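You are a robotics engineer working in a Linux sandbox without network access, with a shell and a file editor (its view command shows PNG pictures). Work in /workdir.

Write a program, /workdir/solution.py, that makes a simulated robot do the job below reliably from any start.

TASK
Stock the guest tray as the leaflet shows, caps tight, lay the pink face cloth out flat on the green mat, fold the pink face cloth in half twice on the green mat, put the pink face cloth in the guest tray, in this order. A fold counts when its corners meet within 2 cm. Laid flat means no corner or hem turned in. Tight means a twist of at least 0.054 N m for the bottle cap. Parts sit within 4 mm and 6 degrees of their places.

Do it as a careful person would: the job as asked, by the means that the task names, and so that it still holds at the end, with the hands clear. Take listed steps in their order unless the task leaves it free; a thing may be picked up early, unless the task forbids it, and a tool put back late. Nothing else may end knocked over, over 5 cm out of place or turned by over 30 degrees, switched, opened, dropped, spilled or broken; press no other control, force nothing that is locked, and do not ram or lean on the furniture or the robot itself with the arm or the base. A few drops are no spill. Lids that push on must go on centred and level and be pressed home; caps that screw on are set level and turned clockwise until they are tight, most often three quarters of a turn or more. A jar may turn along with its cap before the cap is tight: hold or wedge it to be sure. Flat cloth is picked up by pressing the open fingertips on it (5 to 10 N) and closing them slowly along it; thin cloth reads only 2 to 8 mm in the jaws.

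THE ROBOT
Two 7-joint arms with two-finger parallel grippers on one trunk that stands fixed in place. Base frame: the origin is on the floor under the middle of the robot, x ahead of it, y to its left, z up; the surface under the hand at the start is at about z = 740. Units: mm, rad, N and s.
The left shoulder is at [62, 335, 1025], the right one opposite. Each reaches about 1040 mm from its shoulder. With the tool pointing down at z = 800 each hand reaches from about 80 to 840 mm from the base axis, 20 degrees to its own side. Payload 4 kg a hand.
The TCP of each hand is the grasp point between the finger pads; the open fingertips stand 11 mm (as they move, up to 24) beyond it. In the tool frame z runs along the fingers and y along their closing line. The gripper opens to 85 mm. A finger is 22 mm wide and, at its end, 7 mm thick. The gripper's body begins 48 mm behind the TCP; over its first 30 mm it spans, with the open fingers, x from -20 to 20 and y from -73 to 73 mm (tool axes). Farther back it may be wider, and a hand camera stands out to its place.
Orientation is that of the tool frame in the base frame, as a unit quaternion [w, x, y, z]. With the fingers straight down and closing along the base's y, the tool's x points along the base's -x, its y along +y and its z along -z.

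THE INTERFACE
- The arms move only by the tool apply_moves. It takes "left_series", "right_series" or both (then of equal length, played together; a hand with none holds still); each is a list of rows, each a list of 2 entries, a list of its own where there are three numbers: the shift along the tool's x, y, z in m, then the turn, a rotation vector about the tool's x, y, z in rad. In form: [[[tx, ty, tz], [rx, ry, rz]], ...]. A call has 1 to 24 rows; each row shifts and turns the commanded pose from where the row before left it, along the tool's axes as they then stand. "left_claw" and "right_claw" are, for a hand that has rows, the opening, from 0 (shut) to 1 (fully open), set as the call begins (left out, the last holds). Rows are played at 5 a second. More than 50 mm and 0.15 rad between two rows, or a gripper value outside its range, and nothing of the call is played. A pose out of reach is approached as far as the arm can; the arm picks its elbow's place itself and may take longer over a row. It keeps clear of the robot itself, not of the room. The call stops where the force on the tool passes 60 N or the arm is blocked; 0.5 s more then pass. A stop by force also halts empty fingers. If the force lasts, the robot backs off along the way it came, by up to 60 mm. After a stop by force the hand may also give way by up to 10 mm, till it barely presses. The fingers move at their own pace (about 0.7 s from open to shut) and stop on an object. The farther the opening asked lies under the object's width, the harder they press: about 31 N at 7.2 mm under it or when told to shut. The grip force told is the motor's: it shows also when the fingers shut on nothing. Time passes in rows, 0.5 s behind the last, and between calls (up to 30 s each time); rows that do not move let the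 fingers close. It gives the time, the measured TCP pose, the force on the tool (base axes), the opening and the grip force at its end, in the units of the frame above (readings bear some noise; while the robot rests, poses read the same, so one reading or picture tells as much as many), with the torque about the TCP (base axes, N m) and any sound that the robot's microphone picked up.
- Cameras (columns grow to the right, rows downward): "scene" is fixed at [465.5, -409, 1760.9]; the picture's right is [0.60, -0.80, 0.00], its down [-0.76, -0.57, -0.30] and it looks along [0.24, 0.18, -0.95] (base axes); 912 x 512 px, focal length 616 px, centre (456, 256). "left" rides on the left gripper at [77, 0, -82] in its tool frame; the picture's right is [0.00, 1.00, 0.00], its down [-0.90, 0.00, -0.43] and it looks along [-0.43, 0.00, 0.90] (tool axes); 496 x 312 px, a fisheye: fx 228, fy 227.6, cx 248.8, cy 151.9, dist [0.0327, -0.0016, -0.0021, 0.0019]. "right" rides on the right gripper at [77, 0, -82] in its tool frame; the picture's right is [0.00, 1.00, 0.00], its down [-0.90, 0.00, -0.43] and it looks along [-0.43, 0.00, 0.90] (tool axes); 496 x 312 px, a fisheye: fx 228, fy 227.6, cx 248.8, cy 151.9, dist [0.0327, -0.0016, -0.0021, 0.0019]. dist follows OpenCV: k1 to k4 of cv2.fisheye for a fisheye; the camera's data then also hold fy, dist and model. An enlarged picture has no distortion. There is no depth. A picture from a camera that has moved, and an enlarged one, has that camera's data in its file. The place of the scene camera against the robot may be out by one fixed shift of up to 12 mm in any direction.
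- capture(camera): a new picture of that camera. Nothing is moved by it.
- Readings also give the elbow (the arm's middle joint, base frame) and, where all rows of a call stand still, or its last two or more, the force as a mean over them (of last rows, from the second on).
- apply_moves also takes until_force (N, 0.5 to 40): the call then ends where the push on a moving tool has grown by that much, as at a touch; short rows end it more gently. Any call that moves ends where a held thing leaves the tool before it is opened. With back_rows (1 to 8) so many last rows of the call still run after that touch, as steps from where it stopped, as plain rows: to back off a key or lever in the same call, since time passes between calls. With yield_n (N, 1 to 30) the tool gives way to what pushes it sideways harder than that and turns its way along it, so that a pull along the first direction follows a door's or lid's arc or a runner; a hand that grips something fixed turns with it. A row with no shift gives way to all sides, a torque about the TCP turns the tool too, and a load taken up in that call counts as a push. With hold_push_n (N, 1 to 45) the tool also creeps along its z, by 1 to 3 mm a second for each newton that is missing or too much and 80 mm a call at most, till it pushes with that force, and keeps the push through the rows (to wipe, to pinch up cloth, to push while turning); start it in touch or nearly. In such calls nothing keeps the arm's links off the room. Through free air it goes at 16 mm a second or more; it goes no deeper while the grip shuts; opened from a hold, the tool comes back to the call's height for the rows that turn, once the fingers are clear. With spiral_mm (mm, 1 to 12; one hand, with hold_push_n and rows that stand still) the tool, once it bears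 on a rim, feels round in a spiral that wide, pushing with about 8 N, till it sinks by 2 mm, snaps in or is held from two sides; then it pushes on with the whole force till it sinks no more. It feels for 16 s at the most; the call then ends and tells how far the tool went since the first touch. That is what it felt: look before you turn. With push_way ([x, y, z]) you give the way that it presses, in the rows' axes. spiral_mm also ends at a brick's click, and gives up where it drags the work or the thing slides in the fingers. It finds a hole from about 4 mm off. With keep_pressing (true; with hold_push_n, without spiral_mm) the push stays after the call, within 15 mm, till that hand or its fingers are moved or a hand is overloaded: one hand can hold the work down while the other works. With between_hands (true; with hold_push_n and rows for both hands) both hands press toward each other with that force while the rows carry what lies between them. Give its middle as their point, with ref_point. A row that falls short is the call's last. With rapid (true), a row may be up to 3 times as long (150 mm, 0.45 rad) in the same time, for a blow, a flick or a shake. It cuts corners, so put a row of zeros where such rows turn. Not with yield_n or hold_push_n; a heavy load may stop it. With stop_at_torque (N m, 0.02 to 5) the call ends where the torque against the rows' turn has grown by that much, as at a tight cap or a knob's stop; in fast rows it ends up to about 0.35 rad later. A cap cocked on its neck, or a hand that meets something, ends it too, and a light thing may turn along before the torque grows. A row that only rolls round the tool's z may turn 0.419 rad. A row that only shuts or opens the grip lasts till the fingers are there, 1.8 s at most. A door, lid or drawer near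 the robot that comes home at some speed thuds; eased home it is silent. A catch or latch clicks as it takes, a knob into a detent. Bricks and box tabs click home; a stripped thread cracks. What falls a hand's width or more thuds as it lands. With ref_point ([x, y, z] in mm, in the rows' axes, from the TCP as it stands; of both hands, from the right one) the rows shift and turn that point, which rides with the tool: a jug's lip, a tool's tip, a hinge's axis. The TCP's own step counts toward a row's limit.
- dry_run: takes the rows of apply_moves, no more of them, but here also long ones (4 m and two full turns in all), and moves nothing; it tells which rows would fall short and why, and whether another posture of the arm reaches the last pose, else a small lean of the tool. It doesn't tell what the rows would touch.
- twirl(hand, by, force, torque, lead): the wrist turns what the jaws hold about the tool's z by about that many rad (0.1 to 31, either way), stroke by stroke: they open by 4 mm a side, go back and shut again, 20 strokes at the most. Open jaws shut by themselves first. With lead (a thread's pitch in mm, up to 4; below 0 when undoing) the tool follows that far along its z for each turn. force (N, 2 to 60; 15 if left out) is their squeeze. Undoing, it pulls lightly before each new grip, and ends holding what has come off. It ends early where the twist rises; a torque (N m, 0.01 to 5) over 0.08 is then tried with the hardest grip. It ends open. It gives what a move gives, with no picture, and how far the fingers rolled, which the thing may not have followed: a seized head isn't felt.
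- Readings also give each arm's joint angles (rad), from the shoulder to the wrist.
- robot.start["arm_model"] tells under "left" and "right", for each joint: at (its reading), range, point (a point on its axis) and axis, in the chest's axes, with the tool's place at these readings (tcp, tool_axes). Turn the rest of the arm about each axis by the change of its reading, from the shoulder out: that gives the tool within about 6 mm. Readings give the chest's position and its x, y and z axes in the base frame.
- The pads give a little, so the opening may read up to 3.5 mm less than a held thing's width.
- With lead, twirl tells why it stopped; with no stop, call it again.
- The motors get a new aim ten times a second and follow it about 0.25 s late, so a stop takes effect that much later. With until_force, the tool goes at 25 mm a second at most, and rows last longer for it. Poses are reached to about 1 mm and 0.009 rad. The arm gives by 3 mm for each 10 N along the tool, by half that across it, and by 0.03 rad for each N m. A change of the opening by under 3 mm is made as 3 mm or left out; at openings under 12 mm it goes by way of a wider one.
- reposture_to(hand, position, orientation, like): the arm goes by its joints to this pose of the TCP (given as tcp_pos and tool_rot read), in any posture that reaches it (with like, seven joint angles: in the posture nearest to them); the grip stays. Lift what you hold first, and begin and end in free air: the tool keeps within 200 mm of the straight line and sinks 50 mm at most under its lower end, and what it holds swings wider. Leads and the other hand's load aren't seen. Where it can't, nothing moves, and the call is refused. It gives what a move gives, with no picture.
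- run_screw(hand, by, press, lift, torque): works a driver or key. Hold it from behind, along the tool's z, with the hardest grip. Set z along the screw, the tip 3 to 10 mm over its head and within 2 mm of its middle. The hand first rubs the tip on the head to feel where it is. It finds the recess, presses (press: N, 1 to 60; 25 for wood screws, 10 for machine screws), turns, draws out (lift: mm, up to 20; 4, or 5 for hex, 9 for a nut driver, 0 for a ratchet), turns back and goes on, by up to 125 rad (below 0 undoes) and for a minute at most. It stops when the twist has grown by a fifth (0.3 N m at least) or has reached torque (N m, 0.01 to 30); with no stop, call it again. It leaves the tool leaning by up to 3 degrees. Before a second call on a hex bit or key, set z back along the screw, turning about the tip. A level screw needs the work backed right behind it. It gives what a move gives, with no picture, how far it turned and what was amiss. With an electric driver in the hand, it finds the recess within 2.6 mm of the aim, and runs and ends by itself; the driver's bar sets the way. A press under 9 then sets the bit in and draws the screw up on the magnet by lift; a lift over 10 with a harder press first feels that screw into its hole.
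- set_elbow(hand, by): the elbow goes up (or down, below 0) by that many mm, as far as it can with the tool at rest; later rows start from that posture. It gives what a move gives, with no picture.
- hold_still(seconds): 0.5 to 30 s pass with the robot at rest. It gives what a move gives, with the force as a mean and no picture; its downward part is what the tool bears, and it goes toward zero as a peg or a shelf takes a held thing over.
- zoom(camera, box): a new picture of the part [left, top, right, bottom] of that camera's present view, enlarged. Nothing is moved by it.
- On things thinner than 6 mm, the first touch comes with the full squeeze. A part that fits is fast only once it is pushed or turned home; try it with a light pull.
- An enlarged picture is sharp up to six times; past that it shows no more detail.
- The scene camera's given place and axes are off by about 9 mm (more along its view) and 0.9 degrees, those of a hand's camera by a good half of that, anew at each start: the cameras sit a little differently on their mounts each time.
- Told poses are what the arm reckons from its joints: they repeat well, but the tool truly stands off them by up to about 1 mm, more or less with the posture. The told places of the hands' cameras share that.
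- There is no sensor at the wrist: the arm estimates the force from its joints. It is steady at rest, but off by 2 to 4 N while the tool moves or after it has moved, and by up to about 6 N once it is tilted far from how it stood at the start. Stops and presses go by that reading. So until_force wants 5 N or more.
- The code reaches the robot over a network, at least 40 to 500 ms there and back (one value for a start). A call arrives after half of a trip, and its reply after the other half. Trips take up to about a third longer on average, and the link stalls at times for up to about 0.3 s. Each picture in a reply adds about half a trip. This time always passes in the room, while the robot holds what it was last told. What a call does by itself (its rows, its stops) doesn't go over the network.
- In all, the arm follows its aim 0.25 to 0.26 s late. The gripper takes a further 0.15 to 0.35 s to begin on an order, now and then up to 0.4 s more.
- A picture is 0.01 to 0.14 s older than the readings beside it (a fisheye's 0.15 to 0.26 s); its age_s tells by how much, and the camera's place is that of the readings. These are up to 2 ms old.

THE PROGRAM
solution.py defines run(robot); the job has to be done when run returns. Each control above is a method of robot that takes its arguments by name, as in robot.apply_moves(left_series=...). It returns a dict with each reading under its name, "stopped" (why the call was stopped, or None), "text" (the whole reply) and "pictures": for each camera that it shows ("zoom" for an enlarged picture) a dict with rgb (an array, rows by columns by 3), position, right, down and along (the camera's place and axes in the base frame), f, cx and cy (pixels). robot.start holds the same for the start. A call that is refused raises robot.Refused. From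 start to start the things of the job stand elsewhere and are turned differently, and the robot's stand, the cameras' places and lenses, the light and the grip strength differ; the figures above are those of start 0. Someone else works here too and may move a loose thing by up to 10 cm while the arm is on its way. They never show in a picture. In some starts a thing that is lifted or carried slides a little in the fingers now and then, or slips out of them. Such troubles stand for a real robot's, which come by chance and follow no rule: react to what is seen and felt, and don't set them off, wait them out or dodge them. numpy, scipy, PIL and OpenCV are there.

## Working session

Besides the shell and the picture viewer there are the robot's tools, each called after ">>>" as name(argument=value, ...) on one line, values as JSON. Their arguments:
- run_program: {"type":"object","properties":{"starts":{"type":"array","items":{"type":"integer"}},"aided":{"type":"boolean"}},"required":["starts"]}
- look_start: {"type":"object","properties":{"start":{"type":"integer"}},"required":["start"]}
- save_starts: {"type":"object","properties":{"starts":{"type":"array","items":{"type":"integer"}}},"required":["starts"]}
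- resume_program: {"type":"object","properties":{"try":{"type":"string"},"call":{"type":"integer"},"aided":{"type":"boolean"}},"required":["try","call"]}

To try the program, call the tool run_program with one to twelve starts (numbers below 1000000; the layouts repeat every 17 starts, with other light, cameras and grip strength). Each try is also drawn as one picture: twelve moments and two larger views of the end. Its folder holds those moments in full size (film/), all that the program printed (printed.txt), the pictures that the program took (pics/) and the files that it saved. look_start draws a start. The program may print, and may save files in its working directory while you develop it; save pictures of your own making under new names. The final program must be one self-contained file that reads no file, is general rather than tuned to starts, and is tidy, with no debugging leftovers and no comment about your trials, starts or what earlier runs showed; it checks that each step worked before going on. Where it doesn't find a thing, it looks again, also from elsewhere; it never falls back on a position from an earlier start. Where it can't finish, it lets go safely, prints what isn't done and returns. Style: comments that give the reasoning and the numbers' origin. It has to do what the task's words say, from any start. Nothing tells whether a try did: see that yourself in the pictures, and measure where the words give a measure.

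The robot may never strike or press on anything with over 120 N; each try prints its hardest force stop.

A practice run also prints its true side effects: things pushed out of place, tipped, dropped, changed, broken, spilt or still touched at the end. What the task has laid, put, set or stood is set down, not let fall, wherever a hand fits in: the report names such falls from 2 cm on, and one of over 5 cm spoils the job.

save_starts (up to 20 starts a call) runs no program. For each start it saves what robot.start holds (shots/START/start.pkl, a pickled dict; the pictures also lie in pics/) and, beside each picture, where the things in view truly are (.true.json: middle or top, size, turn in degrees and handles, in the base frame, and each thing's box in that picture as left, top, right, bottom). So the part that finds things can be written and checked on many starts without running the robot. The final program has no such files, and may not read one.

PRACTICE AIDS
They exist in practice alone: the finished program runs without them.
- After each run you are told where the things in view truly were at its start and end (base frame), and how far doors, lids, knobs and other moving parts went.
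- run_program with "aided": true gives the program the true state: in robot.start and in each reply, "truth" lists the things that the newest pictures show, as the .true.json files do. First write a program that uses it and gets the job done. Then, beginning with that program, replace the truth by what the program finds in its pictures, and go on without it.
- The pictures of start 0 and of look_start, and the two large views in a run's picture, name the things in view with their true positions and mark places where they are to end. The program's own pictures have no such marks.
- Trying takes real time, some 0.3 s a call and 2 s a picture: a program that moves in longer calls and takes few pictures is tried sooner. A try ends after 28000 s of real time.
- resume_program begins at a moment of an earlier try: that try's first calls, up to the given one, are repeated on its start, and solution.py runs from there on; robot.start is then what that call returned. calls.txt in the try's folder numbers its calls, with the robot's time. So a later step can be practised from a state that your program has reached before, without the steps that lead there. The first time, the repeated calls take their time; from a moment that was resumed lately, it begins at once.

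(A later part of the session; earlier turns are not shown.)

```bash
cd /workdir; cat dev/m3_room.py
```

```text
# ---------------------------------------------------------------- the room

MAT = (360.0, 330.0)    # its depth and width, measured in pictures
HALF = 138.5            # half the side of the flat cloth's outline, measured in pictures


class Room:
    """What stands round the work, and how far a hand keeps from it."""

    def __init__(self):
        self.wall = None        # (normal into the side wall, offset)
        self.brink = None       # the same for the counter's near edge
        self.leaflet = None     # (normal into it, offset, how far its foot reaches to the right)
        self.mat = None         # four (normal, offset): far, left, near and right side
        self.bed = None         # where the flat cloth's middle is to lie
        self.hems = None        # where the folded cloth's corners are to lie
        self.tray = None
        self.heap = None        # the cloth's outline
        self.standing = []      # (xy, radius, top) of the tray's parts

    def read_counter(self, view):
        """Finds the side wall and the near edge as the borders of the counter's wood."""
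        plan = Plan(view, self.tray.middle, 420.0, TABLE, 3.0)
        beyond = self.tray.outside(plan.grid)
        plain = plan.lit & (np.abs(plan.rosy) < 0.13)
        wood = np.percentile(plan.warm[plain & (beyond > 15) & (beyond < 80)], 65)
        # Walls and floor are some 0.3 less warm than the wood.
        counter = plan.tidy(plain & (cv2.blur(plan.warm, (3, 3)) > wood - 0.13), 15)
        labels = ndimage.label(counter)[0]
        points = plan.grid[labels == np.bincount(labels[counter]).argmax()]
        self.wall, self.brink = border(points, -90, 15), border(points, 180, 15)
        draw(plan, 'counter', [[n * o + perp(n) * k for k in (-1500, 1500)] for n, o in (self.wall, self.brink)] + [self.tray.corners()])  #DEV

    def read_mat(self, views, around):
        """Finds the mat's sides, and the leaflet's foot in the second view. Tells whether that worked."""
        plans = [Plan(view, around, 380.0, TABLE, 2.0) for view in views]
        plan = plans[1]
        patches = plan.outlines(np.any([p.tidy(p.green(), 15) for p in plans], 0), 30000)
        if not patches:
            return False
        # The leaflet may cover the far side and the tray the right one, so the size gives those.
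        left = border(patches[0], 90, 30)
        turn = heading(left[0])
        near, far = border(patches[0], turn + 90, 0), border(patches[0], turn - 90, 0)
        if not 315 < near[1] + far[1] < MAT[0] + 20:
            return False
        self.mat = [(-near[0], MAT[0] - near[1]), left, near, (-left[0], MAT[1] - left[1])]
        middle = self.mat_middle()
        ahead, aside = np.moveaxis((plan.grid - middle) @ spin(turn - 90), -1, 0)
        green = plan.green()
        # Paper is 0.3 less warm than wood and 0.1 warmer than the mat, without its green.
        white = plan.tidy(plan.lit & ~green & (plan.rosy > -0.13) & (plan.rosy < 0.13)
                          & (plan.warm < np.median(plan.warm[green]) + 0.26)
                          & (plan.grey > 1.2 * np.median(plan.grey[green])) & (ahead > 60), 7)
        labels = ndimage.label(white)[0]
        before = white & (np.abs(aside) < 200) & (ahead < 330)
        self.leaflet = None
        if before.sum() > 500:
            sheet = labels == np.bincount(labels[before]).argmax()
            normal, offset = border(plan.grid[sheet & before], turn + 90, 30)
            foot = plan.grid[sheet & (plan.grid @ normal > offset - 10)]
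            self.leaflet = (-normal, -offset, np.max(foot @ perp(normal)))
        draw(plan, 'mat', [[n * o + perp(n) * k for k in (-1500, 1500)] for n, o in self.mat] + ([[self.leaflet[0] * self.leaflet[1] - perp(self.leaflet[0]) * (self.leaflet[2] - k) for k in (0, 400)]] if self.leaflet else []))  #DEV
        return True

    def mat_middle(self):
        return sum(normal * offset for normal, offset in self.mat) / 2

    def find_bed(self):
        """Where the flat cloth's middle is to lie: on the mat, away from the tray and the leaflet."""
        ahead, left = self.mat[0][0], self.mat[1][0]
        for forward in range(-3, -36, -3):
            middle = self.mat_middle() + forward * ahead + 3 * left
            hem = middle + (HALF + 5) * ahead + np.linspace(-HALF, HALF, 9)[:, None] * left
            if self.gaps(at_level(hem, TABLE), np.zeros(9), [p for p, _, _ in self.standing]).min() > 14:
                break
        return middle

    def find_hems(self):
        """Where the folded cloth's corners are to lie: as far off as the right hand can stow it from.

        It takes hold 59 right of them and 23 inside the far hems, tilted by 15 degrees; 6 are spare.
        """
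        ahead, left = self.mat[0][0], self.mat[1][0]
        corners = [self.bed + (HALF - back) * ahead + HALF * left for back in range(0, 175, 5)]
        return next((corner for corner in corners
                     if reachable('right', pose(corner - 17 * ahead - 59 * left, TABLE + 7, 0.0, -15 * ahead))), corners[-1])

    def gaps(self, centres, radii, but=()):
        """The free room round each ball; parts that stand at the places in but are left out."""
        free = np.full(len(radii), 500.0)
        xy, z = centres[:, :2], centres[:, 2]
        if self.wall:
            free = np.minimum(free, self.wall[1] - xy @ self.wall[0])
        if self.leaflet:
            # A panel 300 long that leans back by 28 degrees; 24 is on the safe side.
            normal, offset, end = self.leaflet
            side = np.column_stack([xy @ normal - offset, z - TABLE])
            up = np.clip(side @ way(66), 0, 300)
            over = np.maximum(-xy @ perp(normal) - end, 0)
            behind = (side @ way(-24) > 0) & (over == 0) & (z < TABLE + 280)
            away = np.hypot(np.linalg.norm(side - up[:, None] * way(66), axis=1), over)
            free = np.minimum(free, np.where(behind, -away, away))
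        for place, radius, top in self.standing:
            if all(dist(place, spot) > 12 for spot in but):
                beside = np.linalg.norm(xy - place, axis=1) - radius
                free = np.minimum(free, np.hypot(np.maximum(beside, 0), np.maximum(z - top, 0)))
        return free - radii

    def hand_gaps(self, p, opening, but=()):
        centres, radii = hand_balls(p, opening)
        free = self.gaps(centres, radii, but)
        # The fingers may go down to the counter; the rest of the hand stays over the tray's rim.
        return np.where(radii > 20, np.minimum(free, centres[:, 2] - radii - RIM), free)

    def rim_gaps(self, p, opening):
        """The free room between each ball of a hand and the tray's rim or its block of wells."""
        centres, radii = hand_balls(p, opening)
        beyond = self.tray.outside(centres[:, :2])
        within = np.minimum(-5 - beyond, self.tray.local(centres[:, :2])[:, 0] + 55)
        return np.hypot(np.maximum(np.maximum(beyond, within), 0), np.maximum(centres[:, 2] - RIM, 0)) - radii

    def clearance(self, p, opening=40.0, but=()):
        return float(self.hand_gaps(p, opening, but).min())


class Worker:
    """The robot at the counter: looks about and moves its hands clear of the room."""

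    OVER = TABLE + 125      # fingertips travel above the capped bottles, which end near 83

    def __init__(self, robot):
        self.arms = Arms(robot)
        self.eyes = Eyes(self.arms)
        self.room = Room()

    def route(self, hand, goal, opening, but=()):
        """Waypoints to the goal: up, across and down, by way of the open middle if need be."""
        here = self.arms.aim[hand]
        if dist(here[:2], goal[:2]) < 15 and abs(here[3] - goal[3]) < 10:
            return [goal]
        first, last = (leaned(hand, shifted(p, z=max(0.0, self.OVER - p[2]))) for p in (here, goal))
        side = SHOULDER[hand][1] * 0.8 + (self.room.tray.middle[1] + 400 if hand == 'right' else 0) / 2
        hub = [pose((470.0, side), self.OVER + 60, p[3]) for p in (here, goal)]
        other = self.arms.aim['left' if hand == 'right' else 'right']
        choices = []
        for way_round in ([], [(hub[0] + hub[1]) / 2], hub):
            knots = [first, *way_round, last]
            least = min(min(self.room.clearance(p, opening, but), hand_gap(p, other, opening) - 10)
                        for a, b in zip(knots[:-1], knots[1:]) for p in np.linspace(a, b, 12)[1:-1])
            choices.append((min(least, 15.0), -len(way_round), knots + [goal]))
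            if least >= 15:
                break
        return max(choices, key=lambda c: c[:2])[2]

    def travel(self, hand, goal, opening=None, speed=260.0, but=()):
        wide = max(self.arms.width(hand), opening or 0.0)
        for _ in range(4):
            cut = self.arms.go(hand, self.route(hand, goal, wide, but), speed, opening)
            if not cut or dist(self.arms.measured(hand)[:3], goal[:3]) < 8:
                return
            self.arms.call('set_elbow', hand=hand, by=150)
        raise Trouble(f'the {hand} hand did not get through ({cut})')

    def settle(self, hand, goal):
        """Takes out the last millimetre by which a move misses its aim."""
        for _ in range(3):
            self.arms.resync(hand)
            if dist(self.arms.aim[hand][:3], goal[:3]) < 0.35:
                break
            self.arms.play({hand: [goal, goal]})

    def park(self, hand):
        """Takes a hand to its own side, out of the other's way and out of its pictures."""
        xy = (330.0, 290.0) if hand == 'left' else (330.0, self.room.mat_middle()[1] - 270)
        self.travel(hand, pose(xy, TABLE + 230, arm_heading(hand, xy)))

    def unwind(self):
        """Brings the right shoulder out of its mirrored posture, in which it cannot reach far right."""
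        arms = self.arms
        if arms.now['right_joint angles'][1] < 0:
            p = pose((450.0, -350.0), TABLE + 290, 0.0)
            arms.go('right', shifted(arms.aim['right'], z=max(p[2] - arms.aim['right'][2], 0)))
            x, y, z, w = Rotation.from_matrix(axes(p)).as_quat()
            try:    # the angles are those of the usual posture at this pose
                arms.call('reposture_to', hand='right', position=tcp(p).tolist(), orientation=[w, x, y, z],
                          like=[0.5, 0.3, 0.6, 1.6, -0.2, 1.3, 0.0])
            except arms.robot.Refused:
                return
            arms.aim['right'] = p
            arms.resync('right')

    def stance(self, wishes, opening, swivel=None):
        """Leans the hands from the wished poses as far as reach and room ask.

        Returns the poses and how many mm they still lack. For a pinch both fingertips must touch:
        then the hands lean only across their closing lines, and may swivel by about this much.
        """
        def posed(x):
            poses = {}
            for (hand, p), (first, second) in zip(wishes.items(), x.reshape(-1, 2)):
                if swivel:
                    lean = spin(second) @ p[4:] + first * way(p[3] + second)
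                    poses[hand] = touching(pose(p, p[2], p[3] + second, lean), opening)
                else:
                    poses[hand] = pose(p, p[2], p[3], p[4:] + (first, second))
            return poses

        def lacks(poses):
            parts = []
            if len(poses) == 2:
                left, right = poses['left'], poses['right']
                parts.append([32 - hand_gap(left, right, opening), 170 - arm_gap(left, right)])
            for hand, p in poses.items():
                parts += [[stretch(hand, p) - REACH[1], REACH[0] - stretch(hand, p), dist(p[4:], 0) - 42,
                           abs(p[3] - arm_heading(hand, p)) - 150],
                          10 - self.room.hand_gaps(p, opening), -self.room.rim_gaps(p, opening)]
            return np.maximum(np.concatenate(parts), 0)

        weights = np.tile([0.1, 3 / swivel if swivel else 0.1], len(wishes))
        fit = least_squares(lambda x: np.append(lacks(posed(x)), weights * x), np.zeros(len(weights)),
                            x_scale=10.0, ftol=1e-2, max_nfev=25)
        return posed(fit.x), float(lacks(posed(fit.x)).max())

    def yaws(self, hand, xy, line, period=180.0):
        """The yaws along this line that the wrist can take here, the easiest first."""
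        ahead = arm_heading(hand, xy)
        options = [ahead + wrap(line - ahead, period) + k * period for k in range(-12, 13)]
        return sorted((y for y in options if abs(y - ahead) <= 150), key=lambda y: abs(y - ahead))

    def look_down(self, xy, half, height, lean=14.0, yaw=0.0):
        """A picture by the right hand from as nearly straight above as it can get, enlarged to this radius.

        The camera looks 25.5 degrees inward of the fingers, and its view is free from 13 degrees
        below that axis to 38 above; a lean of 14 puts the point in the middle of the free part.
        """
        for back in range(0, 400, 25):
            spot = xy - back * unit(xy - (300.0, -150.0))
            p = vantage(spot, height, yaw, lean + np.degrees(np.arctan2((xy - spot) @ way(yaw), height)))
            if reachable('right', p) and self.room.clearance(p, 85.0) > 20 and arm_gap(self.arms.aim['left'], p) > 220:
                break
        self.travel('right', p, opening=85)
        self.arms.stay(['right'])       # pictures are a quarter second older than the readings
        return self.eyes.close_up('right', xy, half, TABLE) if half else self.eyes.capture('right')

    def over_tray(self, yaw, height, half=170.0, aside=(0.0, 0.0)):
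        """An enlarged picture of the tray; with the hand upright the camera sees below its tips."""
        xy = self.room.tray.middle + aside
        p = pose(xy, TABLE + height, yaw)
        p[:2] -= self.room.wall[0] * max(0.0, 25 - self.room.clearance(p, 85.0))
        self.travel('right', p, opening=85)
        self.arms.stay(['right'])
        return self.eyes.close_up('right', xy, half, RIM)

    def survey(self):
        """Finds the tray, the wall, the mat and the leaflet, and calibrates the right camera."""
        work = np.array([520.0, -300.0])    # the middle of what the right hand reaches
        self.arms.stay(HANDS, opening=85)
        views = [self.eyes.capture('right')]
        for spot in (None, (450.0, -300.0), (450.0, -100.0), (600.0, -250.0)):
            if spot:
                self.arms.go('right', leaned('right', pose(spot, TABLE + 330, self.arms.aim['right'][3])))
                views.append(self.eyes.capture('right'))
            self.room.tray, score = find_tray(views[-1], work)
            if score > 0.5:
                self.room.read_counter(views[-1])
                self.arms.wall = self.room.wall
                self.park('left')
                self.unwind()
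                if self.calibrate():
                    break
        else:
            raise Trouble('the tray is not to be seen')
        self.over_tray(arm_heading('right', self.room.tray.middle), 300)
        views = [self.eyes.capture('right')]
        self.room.read_counter(views[0])
        self.arms.wall = self.room.wall
        for spot in ((620.0, -140.0), (520.0, -100.0), (620.0, -280.0)):
            views.append(self.look_down(np.array(spot), None, 470.0, 36.0, arm_heading('right', spot)))
            if self.room.read_mat(views, np.array([620.0, -140.0])):
                self.room.bed = self.room.find_bed()
                self.room.hems = self.room.find_hems()
                plan = Plan(views[1], self.room.mat_middle() - (0, 150), 450.0, TABLE + 5, 2.0)
                self.room.heap = next(iter(plan.outlines(plan.pink(), 3000)), None)
                return
        raise Trouble('the green mat is not to be seen')

    def calibrate(self):
        """Fixes the camera's mount from the parts' top discs and the wells, seen from four sides.

        An error of the mount turns with the hand and the things do not, which tells them apart.
        """
        room, ahead = self.room, arm_heading('right', self.room.tray.middle)
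        views = [self.over_tray(ahead + turn, height)
                 for turn, height in ((-150, 220), (-75, 160), (15, 220), (105, 160))]
        sightings, marks = [], []       # (view, mark, pixel) and each mark's (x, y, level)
        for i, view in enumerate(views):
            for kind in PARTS:
                level = FLOOR + PARTS[kind][1]
                for xy in find_parts(view, kind, room.tray.middle, 170.0):
                    known = [k for k, m in enumerate(marks) if m[2] == level and dist(m[:2], xy) < 30]
                    if not known:
                        marks.append([*xy, level])
                    sightings.append((i, known[0] if known else len(marks) - 1, view.pixel([*xy, level])))
        levels = np.array(marks)[:, 2] if marks else []

        def misses(x):
            cameras = [View(view.picture, x[:6]) for view in views]
            spots = x[6:].reshape(-1, 2)
            # The mount is within about 6 mm and half a degree; sightings are good to 0.25 mm.
            return np.concatenate([cameras[i].ground(pixel, levels[k]) - spots[k] for i, k, pixel in sightings]
                                  + [x[:3] / 24, x[3:6] / 2])

        if len(sightings) < 9:
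            return False
        fit = least_squares(misses, np.append(np.zeros(6), np.array(marks)[:, :2]), loss='soft_l1', f_scale=0.3)
        fit = least_squares(misses, fit.x, loss='cauchy', f_scale=0.3)
        self.eyes.fix['right'] = fit.x[:6]
        log('fix', np.round(fit.x[:6] * 10), len(sightings), float(np.median(np.abs(fit.fun))))  #DEV
        return any(self.place_tray(View(view.picture, fit.x[:6]), True) for view in views[::-1])

    def place_tray(self, view, by_wells=False):
        """Brings the tray's pose up to date from a close picture. Tells whether that worked."""
        old = self.room.tray
        tray, agree = fit_rim(view, old)
        if agree < 0.6:
            tray, score = find_tray(view, old.middle, 260.0)
            if score < 0.45:
                return False
            tray, agree = fit_rim(view, Tray(tray.middle, old.yaw + wrap(tray.yaw - old.yaw, 180)))
            if agree < 0.5:
                return False
        if by_wells:
            # The wells tell which end is which.
            ends = [Tray(tray.middle, tray.yaw + turn) for turn in (0, 180)]
            counts = [sum(find_circle(view, end.well(kind), BLOCK, WELLS[kind][1], 4.0) is not None
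                          for kind in WELLS) for end in ends]
            if max(counts) < 2 or counts[0] == counts[1]:
                return False
            tray = ends[int(np.argmax(counts))]
        self.room.tray = tray
        log('tray', tray.middle, tray.yaw, agree, [(t['centre'], t['yaw']) for t in TRUTH.get('guest tray', [])])  #DEV
        return True
```

```bash
cd /workdir; cat dev/m5_cloth.py
```

```text
# ---------------------------------------------------------------- the cloth

FULL = (2 * HALF) ** 2
# Flat, folded once and folded twice: depth and width, by how much a side may be longer, and how
# far the outline may stray from four straight sides. A layer that is off by the 20 allowed makes
# a side 10 to 20 longer or notches a corner by 10; a corner that is turned in dents it by as much.
STAGES = (((2 * HALF, 2 * HALF), 10, 7), ((HALF, 2 * HALF), 13, 9), ((HALF, HALF), 12, 9.5))
# For taking an edge of so many layers: the opening, their thickness under a fingertip, and the
# least that the jaws read when they hold them all.
EDGE = {1: (38.0, 4.0, 2.0), 2: (42.0, 8.0, 5.0), 4: (54.0, 14.0, 9.0)}


class Folder(Stocker):
    """Lays the cloth out, folds it and puts it in the tray."""

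    def ahead(self):
        return heading(self.room.mat[0][0])

    def on_bed(self, forward, left):
        return self.room.bed + spin(self.ahead()) @ (forward, left)

    def see(self, xy, half=260.0, height=480.0, z=TABLE + 4):
        """The cloth's shape from straight above it; where it is not in view, it is sought."""
        self.park('left')
        spots = [self.room.bed, self.on_bed(80, -300), self.on_bed(-200, -150), self.on_bed(-100, 200)]
        for _ in range(8):
            view = self.look_down(xy, half, height, yaw=self.ahead())
            plan = Plan(view, xy, half, z)
            found = plan.outlines(plan.pink(), 2500)
            if found:
                shape = Shape(plan, found[0])
                if dist(shape.middle, xy) < 0.25 * half:
                    self.room.heap = shape.outline
                    show(self, shape)  #DEV
                    return shape
                xy = shape.middle
            elif spots:
                xy, half, height = spots.pop(0), 300.0, 480.0
        raise Trouble('the pink cloth is not to be seen')

    def is_neat(self, shape, stage, ahead):
        size, longer, dent = STAGES[stage]
        if not 0.85 < shape.area / np.prod(size) < 1.25:
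            return False
        box = shape.box(ahead)
        over = side_lengths(box) - np.tile(size, 2)
        log(' neat?', stage, over, shape.dents(box))  #DEV
        return over.min() > -14 - 5 * stage and over.max() < longer and shape.dents(box) < dent

    def is_at(self, shape, stage):
        """Tells whether the cloth lies neatly on the mat at this stage."""
        points = shape.outline
        if stage == 0 and 'flat' in self.done:      # drawn nearer, the half that is to be lifted may overhang
            points = points[(points - shape.middle) @ way(self.ahead()) > 10]
        beyond = max((points @ normal).max() - offset for normal, offset in self.room.mat)
        log(' beyond', beyond)  #DEV
        return beyond < (10 if stage else 3) and self.is_neat(shape, stage, self.ahead())

    def has_moved(self, shape, xy):
        """Tells whether the cloth under the right hand lies elsewhere than in the earlier picture."""
        self.arms.stay(['right'])
        plan = Plan(self.eyes.capture('right'), xy, 90.0, shape.plan.z, 2.0)
        before = cv2.fillPoly(np.zeros(plan.grey.shape, np.uint8), [plan.index(shape.outline).astype(np.int32)], 1) > 0
        # A band of 14 round the outline is left out: the cloth's sides show in this slanted view.
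        wrong = (plan.pink() & ~ndimage.binary_dilation(before, iterations=7)
                 | plan.green() & ndimage.binary_erosion(before, iterations=7))
        log(' moved?', wrong.sum() * 4, (plan.pink() & before).sum() * 4, (plan.green() & ~before).sum() * 4)  #DEV
        return wrong.sum() * plan.step ** 2 > 500

    def press_on(self, poses):
        """Lowers the open fingertips till they bear, and presses with the 7 N that cloth asks."""
        self.arms.glide({h: shifted(p, z=1) for h, p in poses.items()}, 25, until_force=12)
        self.arms.stay(poses, 3, hold_push_n=7)

    def shut(self, hands, opening, least):
        """Shuts the fingers. Tells whether each hand holds this thickness; if not, they let go again."""
        arms = self.arms
        arms.stay(hands, 2, opening=0, hold_push_n=7)
        log(' pinch', [(h[0], arms.width(h), np.round(arms.aim[h][2:]).tolist()) for h in hands])  #DEV
        if all(arms.width(hand) > least for hand in hands):
            return True
        self.let_go(hands, opening)
        return False

    def pinch(self, poses, opening, hover=45.0):
        for hand in sorted(poses, reverse=True):
            self.travel(hand, shifted(poses[hand], z=hover), opening)
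        self.press_on(poses)
        return self.shut(poses, opening, 0.8)

    def let_go(self, hands, opening=30.0, away=(0.0, 0.0)):
        """Opens and lifts the hands. If their move was cut short, they first set the cloth down."""
        arms = self.arms
        high = [h for h in hands if arms.aim[h][2] > TABLE + 45 and arms.width(h) > 0.8]
        if high:
            arms.glide({h: pose(arms.aim[h], TABLE + 30, arms.aim[h][3], arms.aim[h][4:]) for h in high}, 25, until_force=8)
        arms.stay(hands, 3, opening=opening)
        # A fold may spring open and stay wedged in the jaws, so they open wide once they are off the cloth.
        for share, width in ((0.4, opening), (0.6, 70.0)):
            arms.glide({h: leaned(h, shifted(arms.aim[h], share * np.array(away), share * 60)) for h in hands}, 100, width)

    def follow(self, wishes, speed=120.0):
        """Moves the hands that hold the cloth through wished poses, as nearly as there is room.

        Tells whether they got to the end. A joint at its stop is mostly freed by raising the elbow.
        """
        arms, steps = self.arms, [self.stance(wish, 10.0) for wish in wishes]
        if max(lack for _, lack in steps) > 6: log('  lacks', [round(l) for _, l in steps])  #DEV
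        paths = {h: np.array([arms.aim[h]] + [poses[h] for poses, _ in steps]) for h in wishes[0]}
        for _ in range(3):
            cut = arms.glide({h: path[1:] for h, path in paths.items()}, speed)
            if cut != 'out of reach':
                break
            for hand in paths:
                arms.call('set_elbow', hand=hand, by=150)
            gaps = sum(np.linalg.norm(np.linspace(path[:-1, :3], path[1:, :3], 20) - arms.aim[h][:3], axis=2)
                       for h, path in paths.items())
            paths = {h: path[gaps.min(0).argmin():] for h, path in paths.items()}
        return not cut

    # ---- laying it out

    def hold_for(self, first, second, inside):
        """The best way to pinch both ends of a hem: (cost, poses, the way to lay it, ...), or None.

        A pinch leaves the hem as a stub outside the fingers, and the cloth only falls flat if that
        stub leads as it is laid. So the hem is turned to the far side, or else to the near one.
        """
        normal, offset = self.room.mat[1]
        if max(corner.spot(inside) @ normal for corner in (first, second)) > offset + 5:
            return None     # other laundry lies left of the mat and would be caught too
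        options = []
        for lay, ends in ((0, {'right': (first, -45), 'left': (second, 45)}),
                          (180, {'left': (first, -45), 'right': (second, 45)})):
            across = heading(ends['left'][0].xy - ends['right'][0].xy)
            turn = wrap(across - self.ahead() - 90)
            if abs(turn) > 105:
                continue
            for flips in ((0, 0), (0, 1), (1, 0), (1, 1)):      # cameras inward or outward
                wishes = {}
                for hand, flip, side in zip(HANDS, flips, (-1, 1)):
                    corner, off = ends[hand]
                    yaw = self.ahead() + 90 * side + turn
                    yaw += np.clip(wrap(corner.inward + off - yaw), -50, 50)
                    wishes[hand] = pose(corner.spot(inside), TABLE + 4, yaw - 180 * side * flip, 12 * way(yaw))
                poses, lack = self.stance(wishes, 40.0, swivel=25.0)
                swivel = sum(abs(poses[h][3] - wishes[h][3]) for h in HANDS)
                if lack < 5 and swivel < 60:
                    cost = lay / 4 + abs(turn) / 4 + swivel + 15 * sum(flips)
                    options.append((cost, poses, lay, flips, {h: poses[h][3] - wishes[h][3] for h in HANDS}))
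                    if swivel < 15:
                        break
        return min(options, key=lambda option: option[0], default=None)

    def spread(self, poses, lay, flips, swivels):
        """Lifts the cloth by two corners, draws its hem straight and lays it out on the mat."""
        arms = self.arms
        if not self.pinch(poses, 40.0):
            return

        def pair(middle, z, turn, span, forward):
            across = self.ahead() + 90 + turn
            return {hand: pose(middle - side * span / 2 * way(across), z,
                               across - 90 + side * (90 - 180 * flip) + swivels[hand],
                               side * 15 * way(across) + forward * way(self.ahead() + lay))
                    for hand, flip, side in zip(HANDS, flips, (-1, 1))}

        def along(forward):     # a lay toward the robot starts short of the leaflet
            return self.room.bed + (forward + (65 if lay else 0)) * way(self.ahead() + lay)

        left, right = (arms.aim[hand][:2] for hand in HANDS)
        middle, span = (left + right) / 2, dist(left, right) - 4
        turn = wrap(heading(left - right) - self.ahead() - 90)
        arms.glide({h: leaned(h, shifted(arms.aim[h], z=30)) for h in HANDS}, 80)
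        # The cloth hangs 250 below the tips, and has to turn clear of the counter.
        self.follow([pair(middle + (along(-200) - middle) * share, TABLE + z, turn * (1 - turned), span, 0)
                     for share, z, turned in ((0.1, 100, 0), (0.4, 220, 0.15), (0.7, 300, 0.4), (0.9, 310, 0.7), (1, 310, 1))])
        # A hem comes taut at about 250; what gives further is a diagonal, too wide for the mat.
        out = way(self.ahead() + 90) * max(266 - span, 2) / 2
        arms.glide({'left': shifted(arms.aim['left'], out), 'right': shifted(arms.aim['right'], -out)}, 25, until_force=5)
        span = dist(arms.measured('left')[:2], arms.measured('right')[:2]) - 8
        log(' taut', span + 8, arms.width('left'), arms.width('right'))  #DEV
        self.follow([pair(along(-245), TABLE + 275, 0, span, 10)], 60)
        arms.stay(HANDS, 4)
        # The lower hem meets the mat at a shallow slope, so that it trails and is not tucked under.
        # It is then dragged out, and the tips end 23 short of the hem that they hold.
        self.follow([pair(along(forward), TABLE + z, 0, span, lean) for forward, z, lean in
                     ((-232, 257, 10), (-135, 232, 10), (-45, 150, 10), (72, 38, 20), (114, 12, 20))])
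        self.let_go(HANDS)

    def tow(self, hand, spot, line, high):
        """Pinches the cloth's top layer and draws it across the mat. Tells whether there was room to try."""
        options = [self.stance({hand: pose(spot, TABLE + 4, yaw)}, 46.0, swivel=60.0)
                   for yaw in self.yaws(hand, spot, line)]
        poses, lack = min(options, key=lambda option: option[1])
        if lack > 6:
            return False
        log('tow', hand, spot, high)  #DEV
        if self.pinch(poses, 46.0, 70.0):
            start, side = self.arms.aim[hand], 1 if hand == 'right' else -1
            # Hung by one point, the cloth is up to 390 long; it is then free of the tray and falls open.
            over = self.on_bed(60, -90 * side)
            path = ([(start, 45), (start, 380), (over, 380), (over, 200)] if high
                    else [(start, 45), (self.on_bed(110, -130), 70)])
            path += [(self.on_bed(forward, left * side), z) for forward, left, z in ((40, 0, 60), (-50, 85, 40), (-70, 100, 15))]
            self.follow([{hand: pose(xy, TABLE + z, start[3])} for xy, z in path])
            self.let_go([hand])
        return True

    def rearrange(self, shape, tries):
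        """Tows the cloth by a likely corner, by another one after each try that did not help."""
        hems, (normal, offset) = shape.hems(), self.room.mat[1]
        corners = sorted(hems[0][1:], key=lambda corner: -corner.xy[1]) if hems else []
        corners += sorted((c for c in shape.corners() if all(c.at != other.at for other in corners)),
                          key=lambda corner: -corner.merit)
        holds = [(c.spot(20.0), c.inward + 90) for c in corners if c.xy @ normal < offset + 15]
        holds = holds[tries:] + [(shape.thickest(), 90.0)] + holds[:tries]
        hand = 'left' if shape.middle @ normal > offset + 60 else 'right'
        if hand == 'left':
            self.park('right')
        high = tries > 1 or hand == 'left' or self.room.tray.outside(shape.outline).min() < -5
        if not any(self.tow(hand, spot, line, high) for spot, line in holds):
            raise Trouble('the cloth is out of reach')

    def lay_flat(self, doubled):
        """Returns the flat cloth's shape. doubled tells that it may lie in two layers."""
        xy, tows = self.room.bed if self.room.heap is None else self.room.heap.mean(0), 0
        for count in range(14):
            shape = self.see(xy)
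            if self.is_at(shape, 0):
                return shape
            # A pinch over the edge takes every layer; with both fingertips on the cloth, only the top one.
            doubled = doubled and shape.area < 0.68 * FULL
            # A heap beside the mat is first towed onto it, which also frees its hems.
            hems = shape.hems()[:5] if dist(shape.middle, self.room.bed) < 170 else []
            holds = [(merit * np.exp(-hold[0] / 80), hold) for merit, first, second in hems if merit > 0.015
                     for hold in [self.hold_for(first, second, 32.0 if doubled else 15.5)] if hold]
            log('holds', doubled, shape.area / FULL, [(round(m, 2), round(h[0]), h[2], h[3]) for m, h in holds])  #DEV
            merit, hold = max(holds, key=lambda hold: hold[0], default=(0.0, None))
            # Doubtful hems may lead round in a circle, so every fifth round breaks it with a tow.
            if hold and (merit > 0.4 or count % 5 < 4):
                self.spread(*hold[1:])
                xy, tows, doubled = self.room.bed, 0, not doubled
            else:
                self.rearrange(shape, tows)
                xy, tows, doubled = self.room.bed, tows + 1, False
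        raise Trouble('the cloth does not come to lie flat')

    # ---- folding

    def take_edge(self, shape, spots, inward, layers):
        """Takes all layers at an edge of the cloth, leaving them in register. Tells whether that worked.

        spots gives each hand its point on the edge and its yaw. One fingertip goes on the mat 4
        outside the edge, the other on top. Both would drag the cloth in closing, so the hand moves
        inward by half of each step: the top finger then stays, and the outer one does the gathering.
        """
        arms = self.arms
        opening, thick, least = EDGE[layers]
        tilt = np.degrees(np.arcsin(thick / opening))
        apart = 12 * (len(spots) - 1)   # two hands lean apart, for their cameras face each other
        wishes = {hand: pose(spot + inward * (opening / 2 - 4), TABLE + thick / 2, yaw, apart * way(yaw) + tilt * inward)
                  for hand, (spot, yaw) in spots.items()}
        poses, lack = self.stance(wishes, opening, swivel=6.0)
        log('edge', layers, lack)  #DEV
        for hand in sorted(poses, reverse=True):
            self.travel(hand, shifted(poses[hand], z=45), opening)
        if self.has_moved(shape, poses['right'][:2]):
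            return False
        self.press_on(poses)
        for width in np.arange(opening - 8, 13, -8):
            arms.play({h: [shifted(arms.aim[h], 4 * inward)] * 2 for h in poses}, width, hold_push_n=7)
        return self.shut(poses, opening, least)

    def draw_nearer(self, shape, by):
        """Slides the flat cloth toward the robot under the fingertips. Returns where it should be."""
        arms, box = self.arms, shape.box(self.ahead())
        across = unit(box[3] - box[0])
        inward = perp(-across)
        wishes = {hand: pose(near + 20 * side * across + 35 * inward, TABLE + 4, heading(side * across), 12 * side * across)
                  for hand, near, side in (('left', box[3], -1), ('right', box[0], 1))}
        poses, lack = self.stance(wishes, 38.0, swivel=6.0)
        for hand in sorted(poses, reverse=True):
            self.travel(hand, shifted(poses[hand], z=45), 38.0)
        if self.has_moved(shape, poses['right'][:2]):
            return shape.middle
        self.press_on(poses)
        step = -by * way(self.ahead())
        arms.glide({h: shifted(arms.aim[h], step) for h in HANDS}, 60, hold_push_n=7)
        arms.glide({h: shifted(arms.aim[h], z=60) for h in HANDS}, 100)
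        return shape.middle + step

    def fold_first(self, shape):
        """Takes the near hem by both corners over to the far one. Returns where the cloth should be."""
        arms, box = self.arms, shape.box(self.ahead())
        ends = {'left': (box[3], box[2], -1), 'right': (box[0], box[1], 1)}
        across = unit(box[3] - box[0])
        inward = perp(-across)
        if not self.take_edge(shape, {hand: (near + 16 * side * across, heading(side * across))
                                      for hand, (near, _, side) in ends.items()}, inward, 1):
            return shape.middle
        first = {hand: arms.aim[hand].copy() for hand in HANDS}
        arms.glide({h: shifted(p, 8 * inward, 25) for h, p in first.items()}, 60)
        # The gathered hem falls out 26 ahead of the tips; they part by 4 to keep it taut. It is laid 8 to
        # the left: in the second fold this layer lies inside, and comes out 18 longer than the outer one.
        travel = {hand: far - near - (28 + 3 * side + (first[hand][:2] - near) @ inward) * inward + (7 - 2 * side) * across
                  for hand, (near, far, side) in ends.items()}
        self.follow([{h: pose(p[:2] + share * travel[h], TABLE + z, p[3], p[4:]) for h, p in first.items()}
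                     for share, z in ((0.18, 70), (0.5, 100), (0.81, 65), (0.96, 28), (1, 16))])
        self.let_go(HANDS)
        return shape.middle + HALF / 2 * inward

    def fold_second(self, shape):
        """Takes the right end by its middle over to the left one. Returns where the cloth should be."""
        arms, box = self.arms, shape.box(self.ahead())
        edge, goal = (0.47 * box[0] + 0.53 * box[1]), (0.47 * box[3] + 0.53 * box[2])
        inward = perp(unit(box[1] - box[0]))
        if not self.take_edge(shape, {'right': (edge, heading(inward) - 90)}, inward, 2):
            return shape.middle
        first = arms.aim['right'].copy()
        travel = goal - edge - (43 + (first[:2] - edge) @ inward) * inward
        turn = wrap(heading(box[2] - box[3]) - heading(box[1] - box[0]))
        tilt = first[4:] @ inward
        self.follow([{'right': pose(first[:2] + share * travel, TABLE + z, first[3] + share * turn,
                                    first[4:] - share * (25 + tilt) * inward)}
                     for share, z in ((0.03, 30), (0.18, 80), (0.48, 105), (0.8, 78), (0.96, 50), (1, 35))])
        log(' tips', arms.aim['right'], arms.width('right'))  #DEV
        self.let_go(['right'], 34.0, 20 * inward)
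        return shape.middle + HALF / 2 * inward

    def stow(self, shape):
        """Takes the folded cloth by its far hems and lays it in the tray.

        Held there, the corners cannot flap, and what the grip shifts the layers is at right
        angles to what the second fold did, so the two do not add up.
        """
        arms, tray, box = self.arms, self.room.tray, shape.box(self.ahead())
        along = unit(box[2] - box[1])
        inward = perp(along)
        if not self.take_edge(shape, {'right': ((box[1] + box[2]) / 2 + 10 * along, heading(along))}, inward, 4):
            return
        first = arms.aim['right'].copy()
        aside, options = (first[:2] - shape.middle) @ along, []
        for yaw in self.yaws('right', tray.middle, tray.yaw, 90.0):
            # The cloth hangs 120 below the tips. Laid down, its middle is 29 behind them; it is put 6
            # short of the tray's, as the outer finger needs room. The hand ends leaning as it took hold.
            lead, side = way(yaw - 90), way(yaw)
            wishes = [{'right': pose(tray.at(INSIDE) + aside * side + forward * lead, FLOOR + z, yaw,
                                     (first[4:] @ along) * side - tilt * lead)}
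                      for forward, z, tilt in ((-75, 190, 0), (-75, 145, 5), (-42, 85, 12), (5, 30, 15), (23, 12, 15))]
            last = shifted(wishes[-1]['right'], 18 * lead)
            poses, lack = self.stance({'right': last}, 50.0)
            cost = 10 * (lack + self.stance(wishes[1], 15.0)[1]) + 4 * dist(poses['right'][4:], last[4:])
            # Led away from the wells, the cloth would hang close to the bottles.
            options.append((cost + abs(yaw - first[3]) / 30 + 20 * (lead @ way(tray.yaw) > 0.5), lead, wishes))
        _, lead, wishes = min(options, key=lambda option: option[0])
        log('stow', [round(o[0]) for o in options], wrap(heading(lead) - tray.yaw))  #DEV
        self.follow([{'right': pose(first[:2] + forward * inward, TABLE + z, first[3], first[4:] * share)}
                     for forward, z, share in ((10, 45, 1), (70, 155, 1), (70, 195, 0.7))] + wishes[:1])
        arms.stay(['right'], 3)
        if self.follow(wishes[1:], 100):
            log(' held', arms.width('right'))  #DEV
            # The grip is undone as it was made: the top finger pins the layers while the hems unroll.
            arms.stay(['right'], 2, hold_push_n=4)
            for width in np.linspace(arms.width('right'), 50.0, 4)[1:]:
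                step = (width - arms.width('right')) / 2 * lead
                arms.play({'right': [shifted(arms.aim['right'], step)] * 2}, width, hold_push_n=4)
        self.let_go(['right'], 50.0, 6 * lead)
        self.lead = heading(lead) + 90  #DEV

    def is_stowed(self, shape):
        tray = self.room.tray
        over = (np.abs(tray.local(shape.outline) - INSIDE) - INSIDE_HALF).max()
        log(' stowed?', over, tray.local(shape.middle) - INSIDE)  #DEV
        return over < 4 and self.is_neat(shape, 2, tray.yaw)

    def do_cloth(self):
        """Lays the cloth flat, folds it twice and stows it, going back as far as each look asks."""
        stage, doubled = None, False
        for _ in range(16):
            if stage is None:
                self.done = {'stock'}
                self.overview()
                self.make_room(self.fits_folding)
                self.unwind()
                mark(self, 'flat')  #DEV
                shape, stage, doubled = self.lay_flat(doubled), 0, True
                self.done.add('flat')
            mark(self, f'stage{stage}', shape)  #DEV
            rel(self, stage, shape)  #DEV
            too_far = (shape.middle - self.room.hems) @ way(self.ahead()) + HALF
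            if stage == 0 and too_far > 15:
                shape = self.see(self.draw_nearer(shape, too_far), 220.0, 440.0)
            elif stage == 0:
                shape = self.see(self.fold_first(shape), 200.0, 400.0, TABLE + 8)
            elif stage == 1:
                shape = self.see(self.fold_second(shape), 180.0, 360.0, TABLE + 12)
            else:
                self.done.add('fold')
                self.overview()
                self.restore_tray()
                mark(self, 'stow', shape)  #DEV
                self.stow(shape)
                self.overview()
                shape = self.see(self.room.tray.at(INSIDE), 180.0, 360.0, FLOOR + 12)
                rel(self, 3, shape)  #DEV
                if self.is_stowed(shape):
                    self.done.add('stow')
                    return
            stage = next((s for s in (stage + 1, stage) if s < 3 and self.is_at(shape, s)), None)
            if stage is None: rel(self, -1, shape)  #DEV
        raise Trouble('the cloth does not stay neat')
```

```bash
cd /workdir; ls runs | tail -12; ls runs/057_start290 | head -30; grep -n "keep_pressing" runs/057_start290/trace.txt | cut -c1-220 | head -40
```

```text
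054_start283
055_start274
056_start274
057_start290
057_start296
057_start297
057_start298
057_start299
057_start302
057_start303
057_start305
058_start305
calls.txt
film
film.png
k004.pkl
k005.pkl
k006.pkl
k007.pkl
k008.pkl
k009.pkl
k010.pkl
log.txt
mark_flat_508.pkl
mark_stage0_582.pkl
mark_stage0_608.pkl
mark_stage1_648.pkl
mark_stage2_673.pkl
mark_stow_690.pkl
pics
printed.txt
solution.py
trace.txt
v001_counter.png
v002_counter.png
v003_mat.png
v004_cloth.png
v005_cloth.png
v006_cloth.png
v007_cloth.png
v008_cloth.png
v009_cloth.png
88:[294/165.6] apply r [551.9, -358.1, 814.9, 136.7, 0.2, -0.2] F [-3.6, -0.9, 16.4] Tz 0.01 w 22.8 28.2 E [316, -429, 1344] {'hold_push_n': 16.0, 'keep_pressing': True} 
89:[305/169.8] apply r [552.3, -358.4, 813.0, -4.8, 0.6, -0.3] F [-3.0, -1.5, 16.2] Tz 0.03 w 22.8 27.8 E [319, -319, 1356] {'hold_push_n': 16.0, 'keep_pressing': True} 
90:[317/173.8] apply r [552.0, -358.6, 811.6, -138.2, 0.4, -0.2] F [-4.3, -0.6, 14.7] Tz 0.16 w 22.8 27.8 E [334, -216, 1323] {'hold_push_n': 16.0, 'keep_pressing': True} 
106:[348/197.8] apply r [552.3, -358.6, 812.3, 136.3, -0.1, -0.3] F [-4.3, 0.7, 16.0] Tz 0.07 w 22.4 27.6 E [319, -426, 1343] {'hold_push_n': 16.0, 'keep_pressing': True} 
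107:[357/202.2] apply r [553.2, -358.8, 810.9, -4.9, 0.1, -0.3] F [-3.5, -0.5, 13.7] Tz 0.08 w 22.4 27.3 E [322, -316, 1354] {'hold_push_n': 16.0, 'keep_pressing': True} 
108:[368/206.2] apply r [552.3, -358.2, 808.8, -138.2, -0.1, -0.3] F [-4.2, 1.3, 14.1] Tz 0.14 w 22.8 27.2 E [337, -212, 1319] {'hold_push_n': 16.0, 'keep_pressing': True} 
124:[400/230.3] apply r [552.3, -358.0, 811.1, 136.7, 0.6, -0.1] F [-5.2, 0.0, 16.8] Tz 0.11 w 22.4 27.3 E [316, -425, 1345] {'hold_push_n': 16.0, 'keep_pressing': True} 
125:[408/234.5] apply r [553.0, -358.5, 808.6, -4.5, 0.3, -0.0] F [-2.3, 0.1, 15.7] Tz 0.12 w 22.8 27.2 E [323, -316, 1353] {'hold_push_n': 16.0, 'keep_pressing': True} 
126:[419/238.5] apply r [551.7, -358.9, 806.8, -137.8, 0.3, 0.1] F [-4.9, -0.9, 16.3] Tz 0.21 w 22.4 27.7 E [337, -212, 1319] {'hold_push_n': 16.0, 'keep_pressing': True} 
140:[451/260.3] apply r [551.6, -357.7, 810.3, 137.0, -0.1, 0.1] F [-2.3, -0.5, 6.0] Tz 0.09 w 22.8 28.0 E [318, -420, 1345] {'hold_push_n': 5.0, 'keep_pressing': True} 
141:[458/263.5] apply r [552.5, -358.7, 810.2, 37.0, 0.1, -0.1] F [1.1, -0.5, 5.8] Tz 0.0 w 22.8 27.8 E [320, -342, 1356] {'hold_push_n': 5.0, 'keep_pressing': True} 
180:[586/335.8] apply r [568.8, -407.7, 814.2, 131.3, 0.4, -0.2] F [-3.2, 0.3, 15.5] Tz -0.15 w 22.8 27.7 E [317, -466, 1329] {'hold_push_n': 16.0, 'keep_pressing': True} 
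181:[596/340.0] apply r [568.9, -408.3, 812.7, -10.1, 0.1, -0.4] F [-3.1, -0.8, 15.3] Tz 0.17 w 22.8 27.7 E [331, -356, 1345] {'hold_push_n': 16.0, 'keep_pressing': True} 
182:[606/344.0] apply r [568.6, -408.2, 811.3, -143.6, 0.3, -0.1] F [-3.3, -1.0, 15.7] Tz 0.09 w 22.8 27.6 E [353, -255, 1317] {'hold_push_n': 16.0, 'keep_pressing': True} 
198:[649/368.0] apply r [569.5, -407.9, 811.6, 131.1, 0.1, -0.3] F [-4.0, -0.9, 15.6] Tz 0.3 w 22.8 27.6 E [320, -461, 1329] {'hold_push_n': 16.0, 'keep_pressing': True} 
199:[662/372.3] apply r [570.2, -408.1, 810.2, -10.4, 0.2, -0.4] F [-1.5, -0.3, 14.1] Tz 0.07 w 22.8 27.4 E [333, -351, 1344] {'hold_push_n': 16.0, 'keep_pressing': True} 
200:[674/376.5] apply r [568.9, -408.0, 808.5, -143.8, 0.2, -0.2] F [-4.4, -0.2, 14.7] Tz 0.17 w 22.8 27.8 E [357, -251, 1313] {'hold_push_n': 16.0, 'keep_pressing': True} 
216:[713/400.4] apply r [569.3, -407.8, 810.5, 131.1, 0.0, -0.3] F [-4.2, -0.2, 16.1] Tz -0.01 w 22.8 27.6 E [321, -455, 1330] {'hold_push_n': 15.891999999999998, 'keep_pressing': True} 
217:[724/404.6] apply r [570.1, -408.0, 808.8, -10.0, 0.2, -0.1] F [-3.7, 0.6, 15.9] Tz -0.02 w 22.8 27.6 E [335, -347, 1343] {'hold_push_n': 15.891999999999998, 'keep_pressing': True} 
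218:[738/408.8] apply r [569.2, -408.3, 807.4, -143.6, -0.1, -0.1] F [-4.9, 0.3, 16.1] Tz -0.04 w 22.4 28.5 E [359, -246, 1309] {'hold_push_n': 15.891999999999998, 'keep_pressing': True} 
233:[777/431.8] apply r [568.9, -407.2, 810.5, 131.3, 0.0, 0.1] F [-2.2, 1.0, 6.1] Tz -0.07 w 22.8 28.3 E [321, -452, 1332] {'hold_push_n': 5.0, 'keep_pressing': True} 
234:[784/434.9] apply r [569.7, -407.6, 810.5, 36.1, 0.4, -0.0] F [0.5, -0.1, 5.7] Tz 0.1 w 22.8 27.6 E [328, -379, 1346] {'hold_push_n': 5.0, 'keep_pressing': True} 
```

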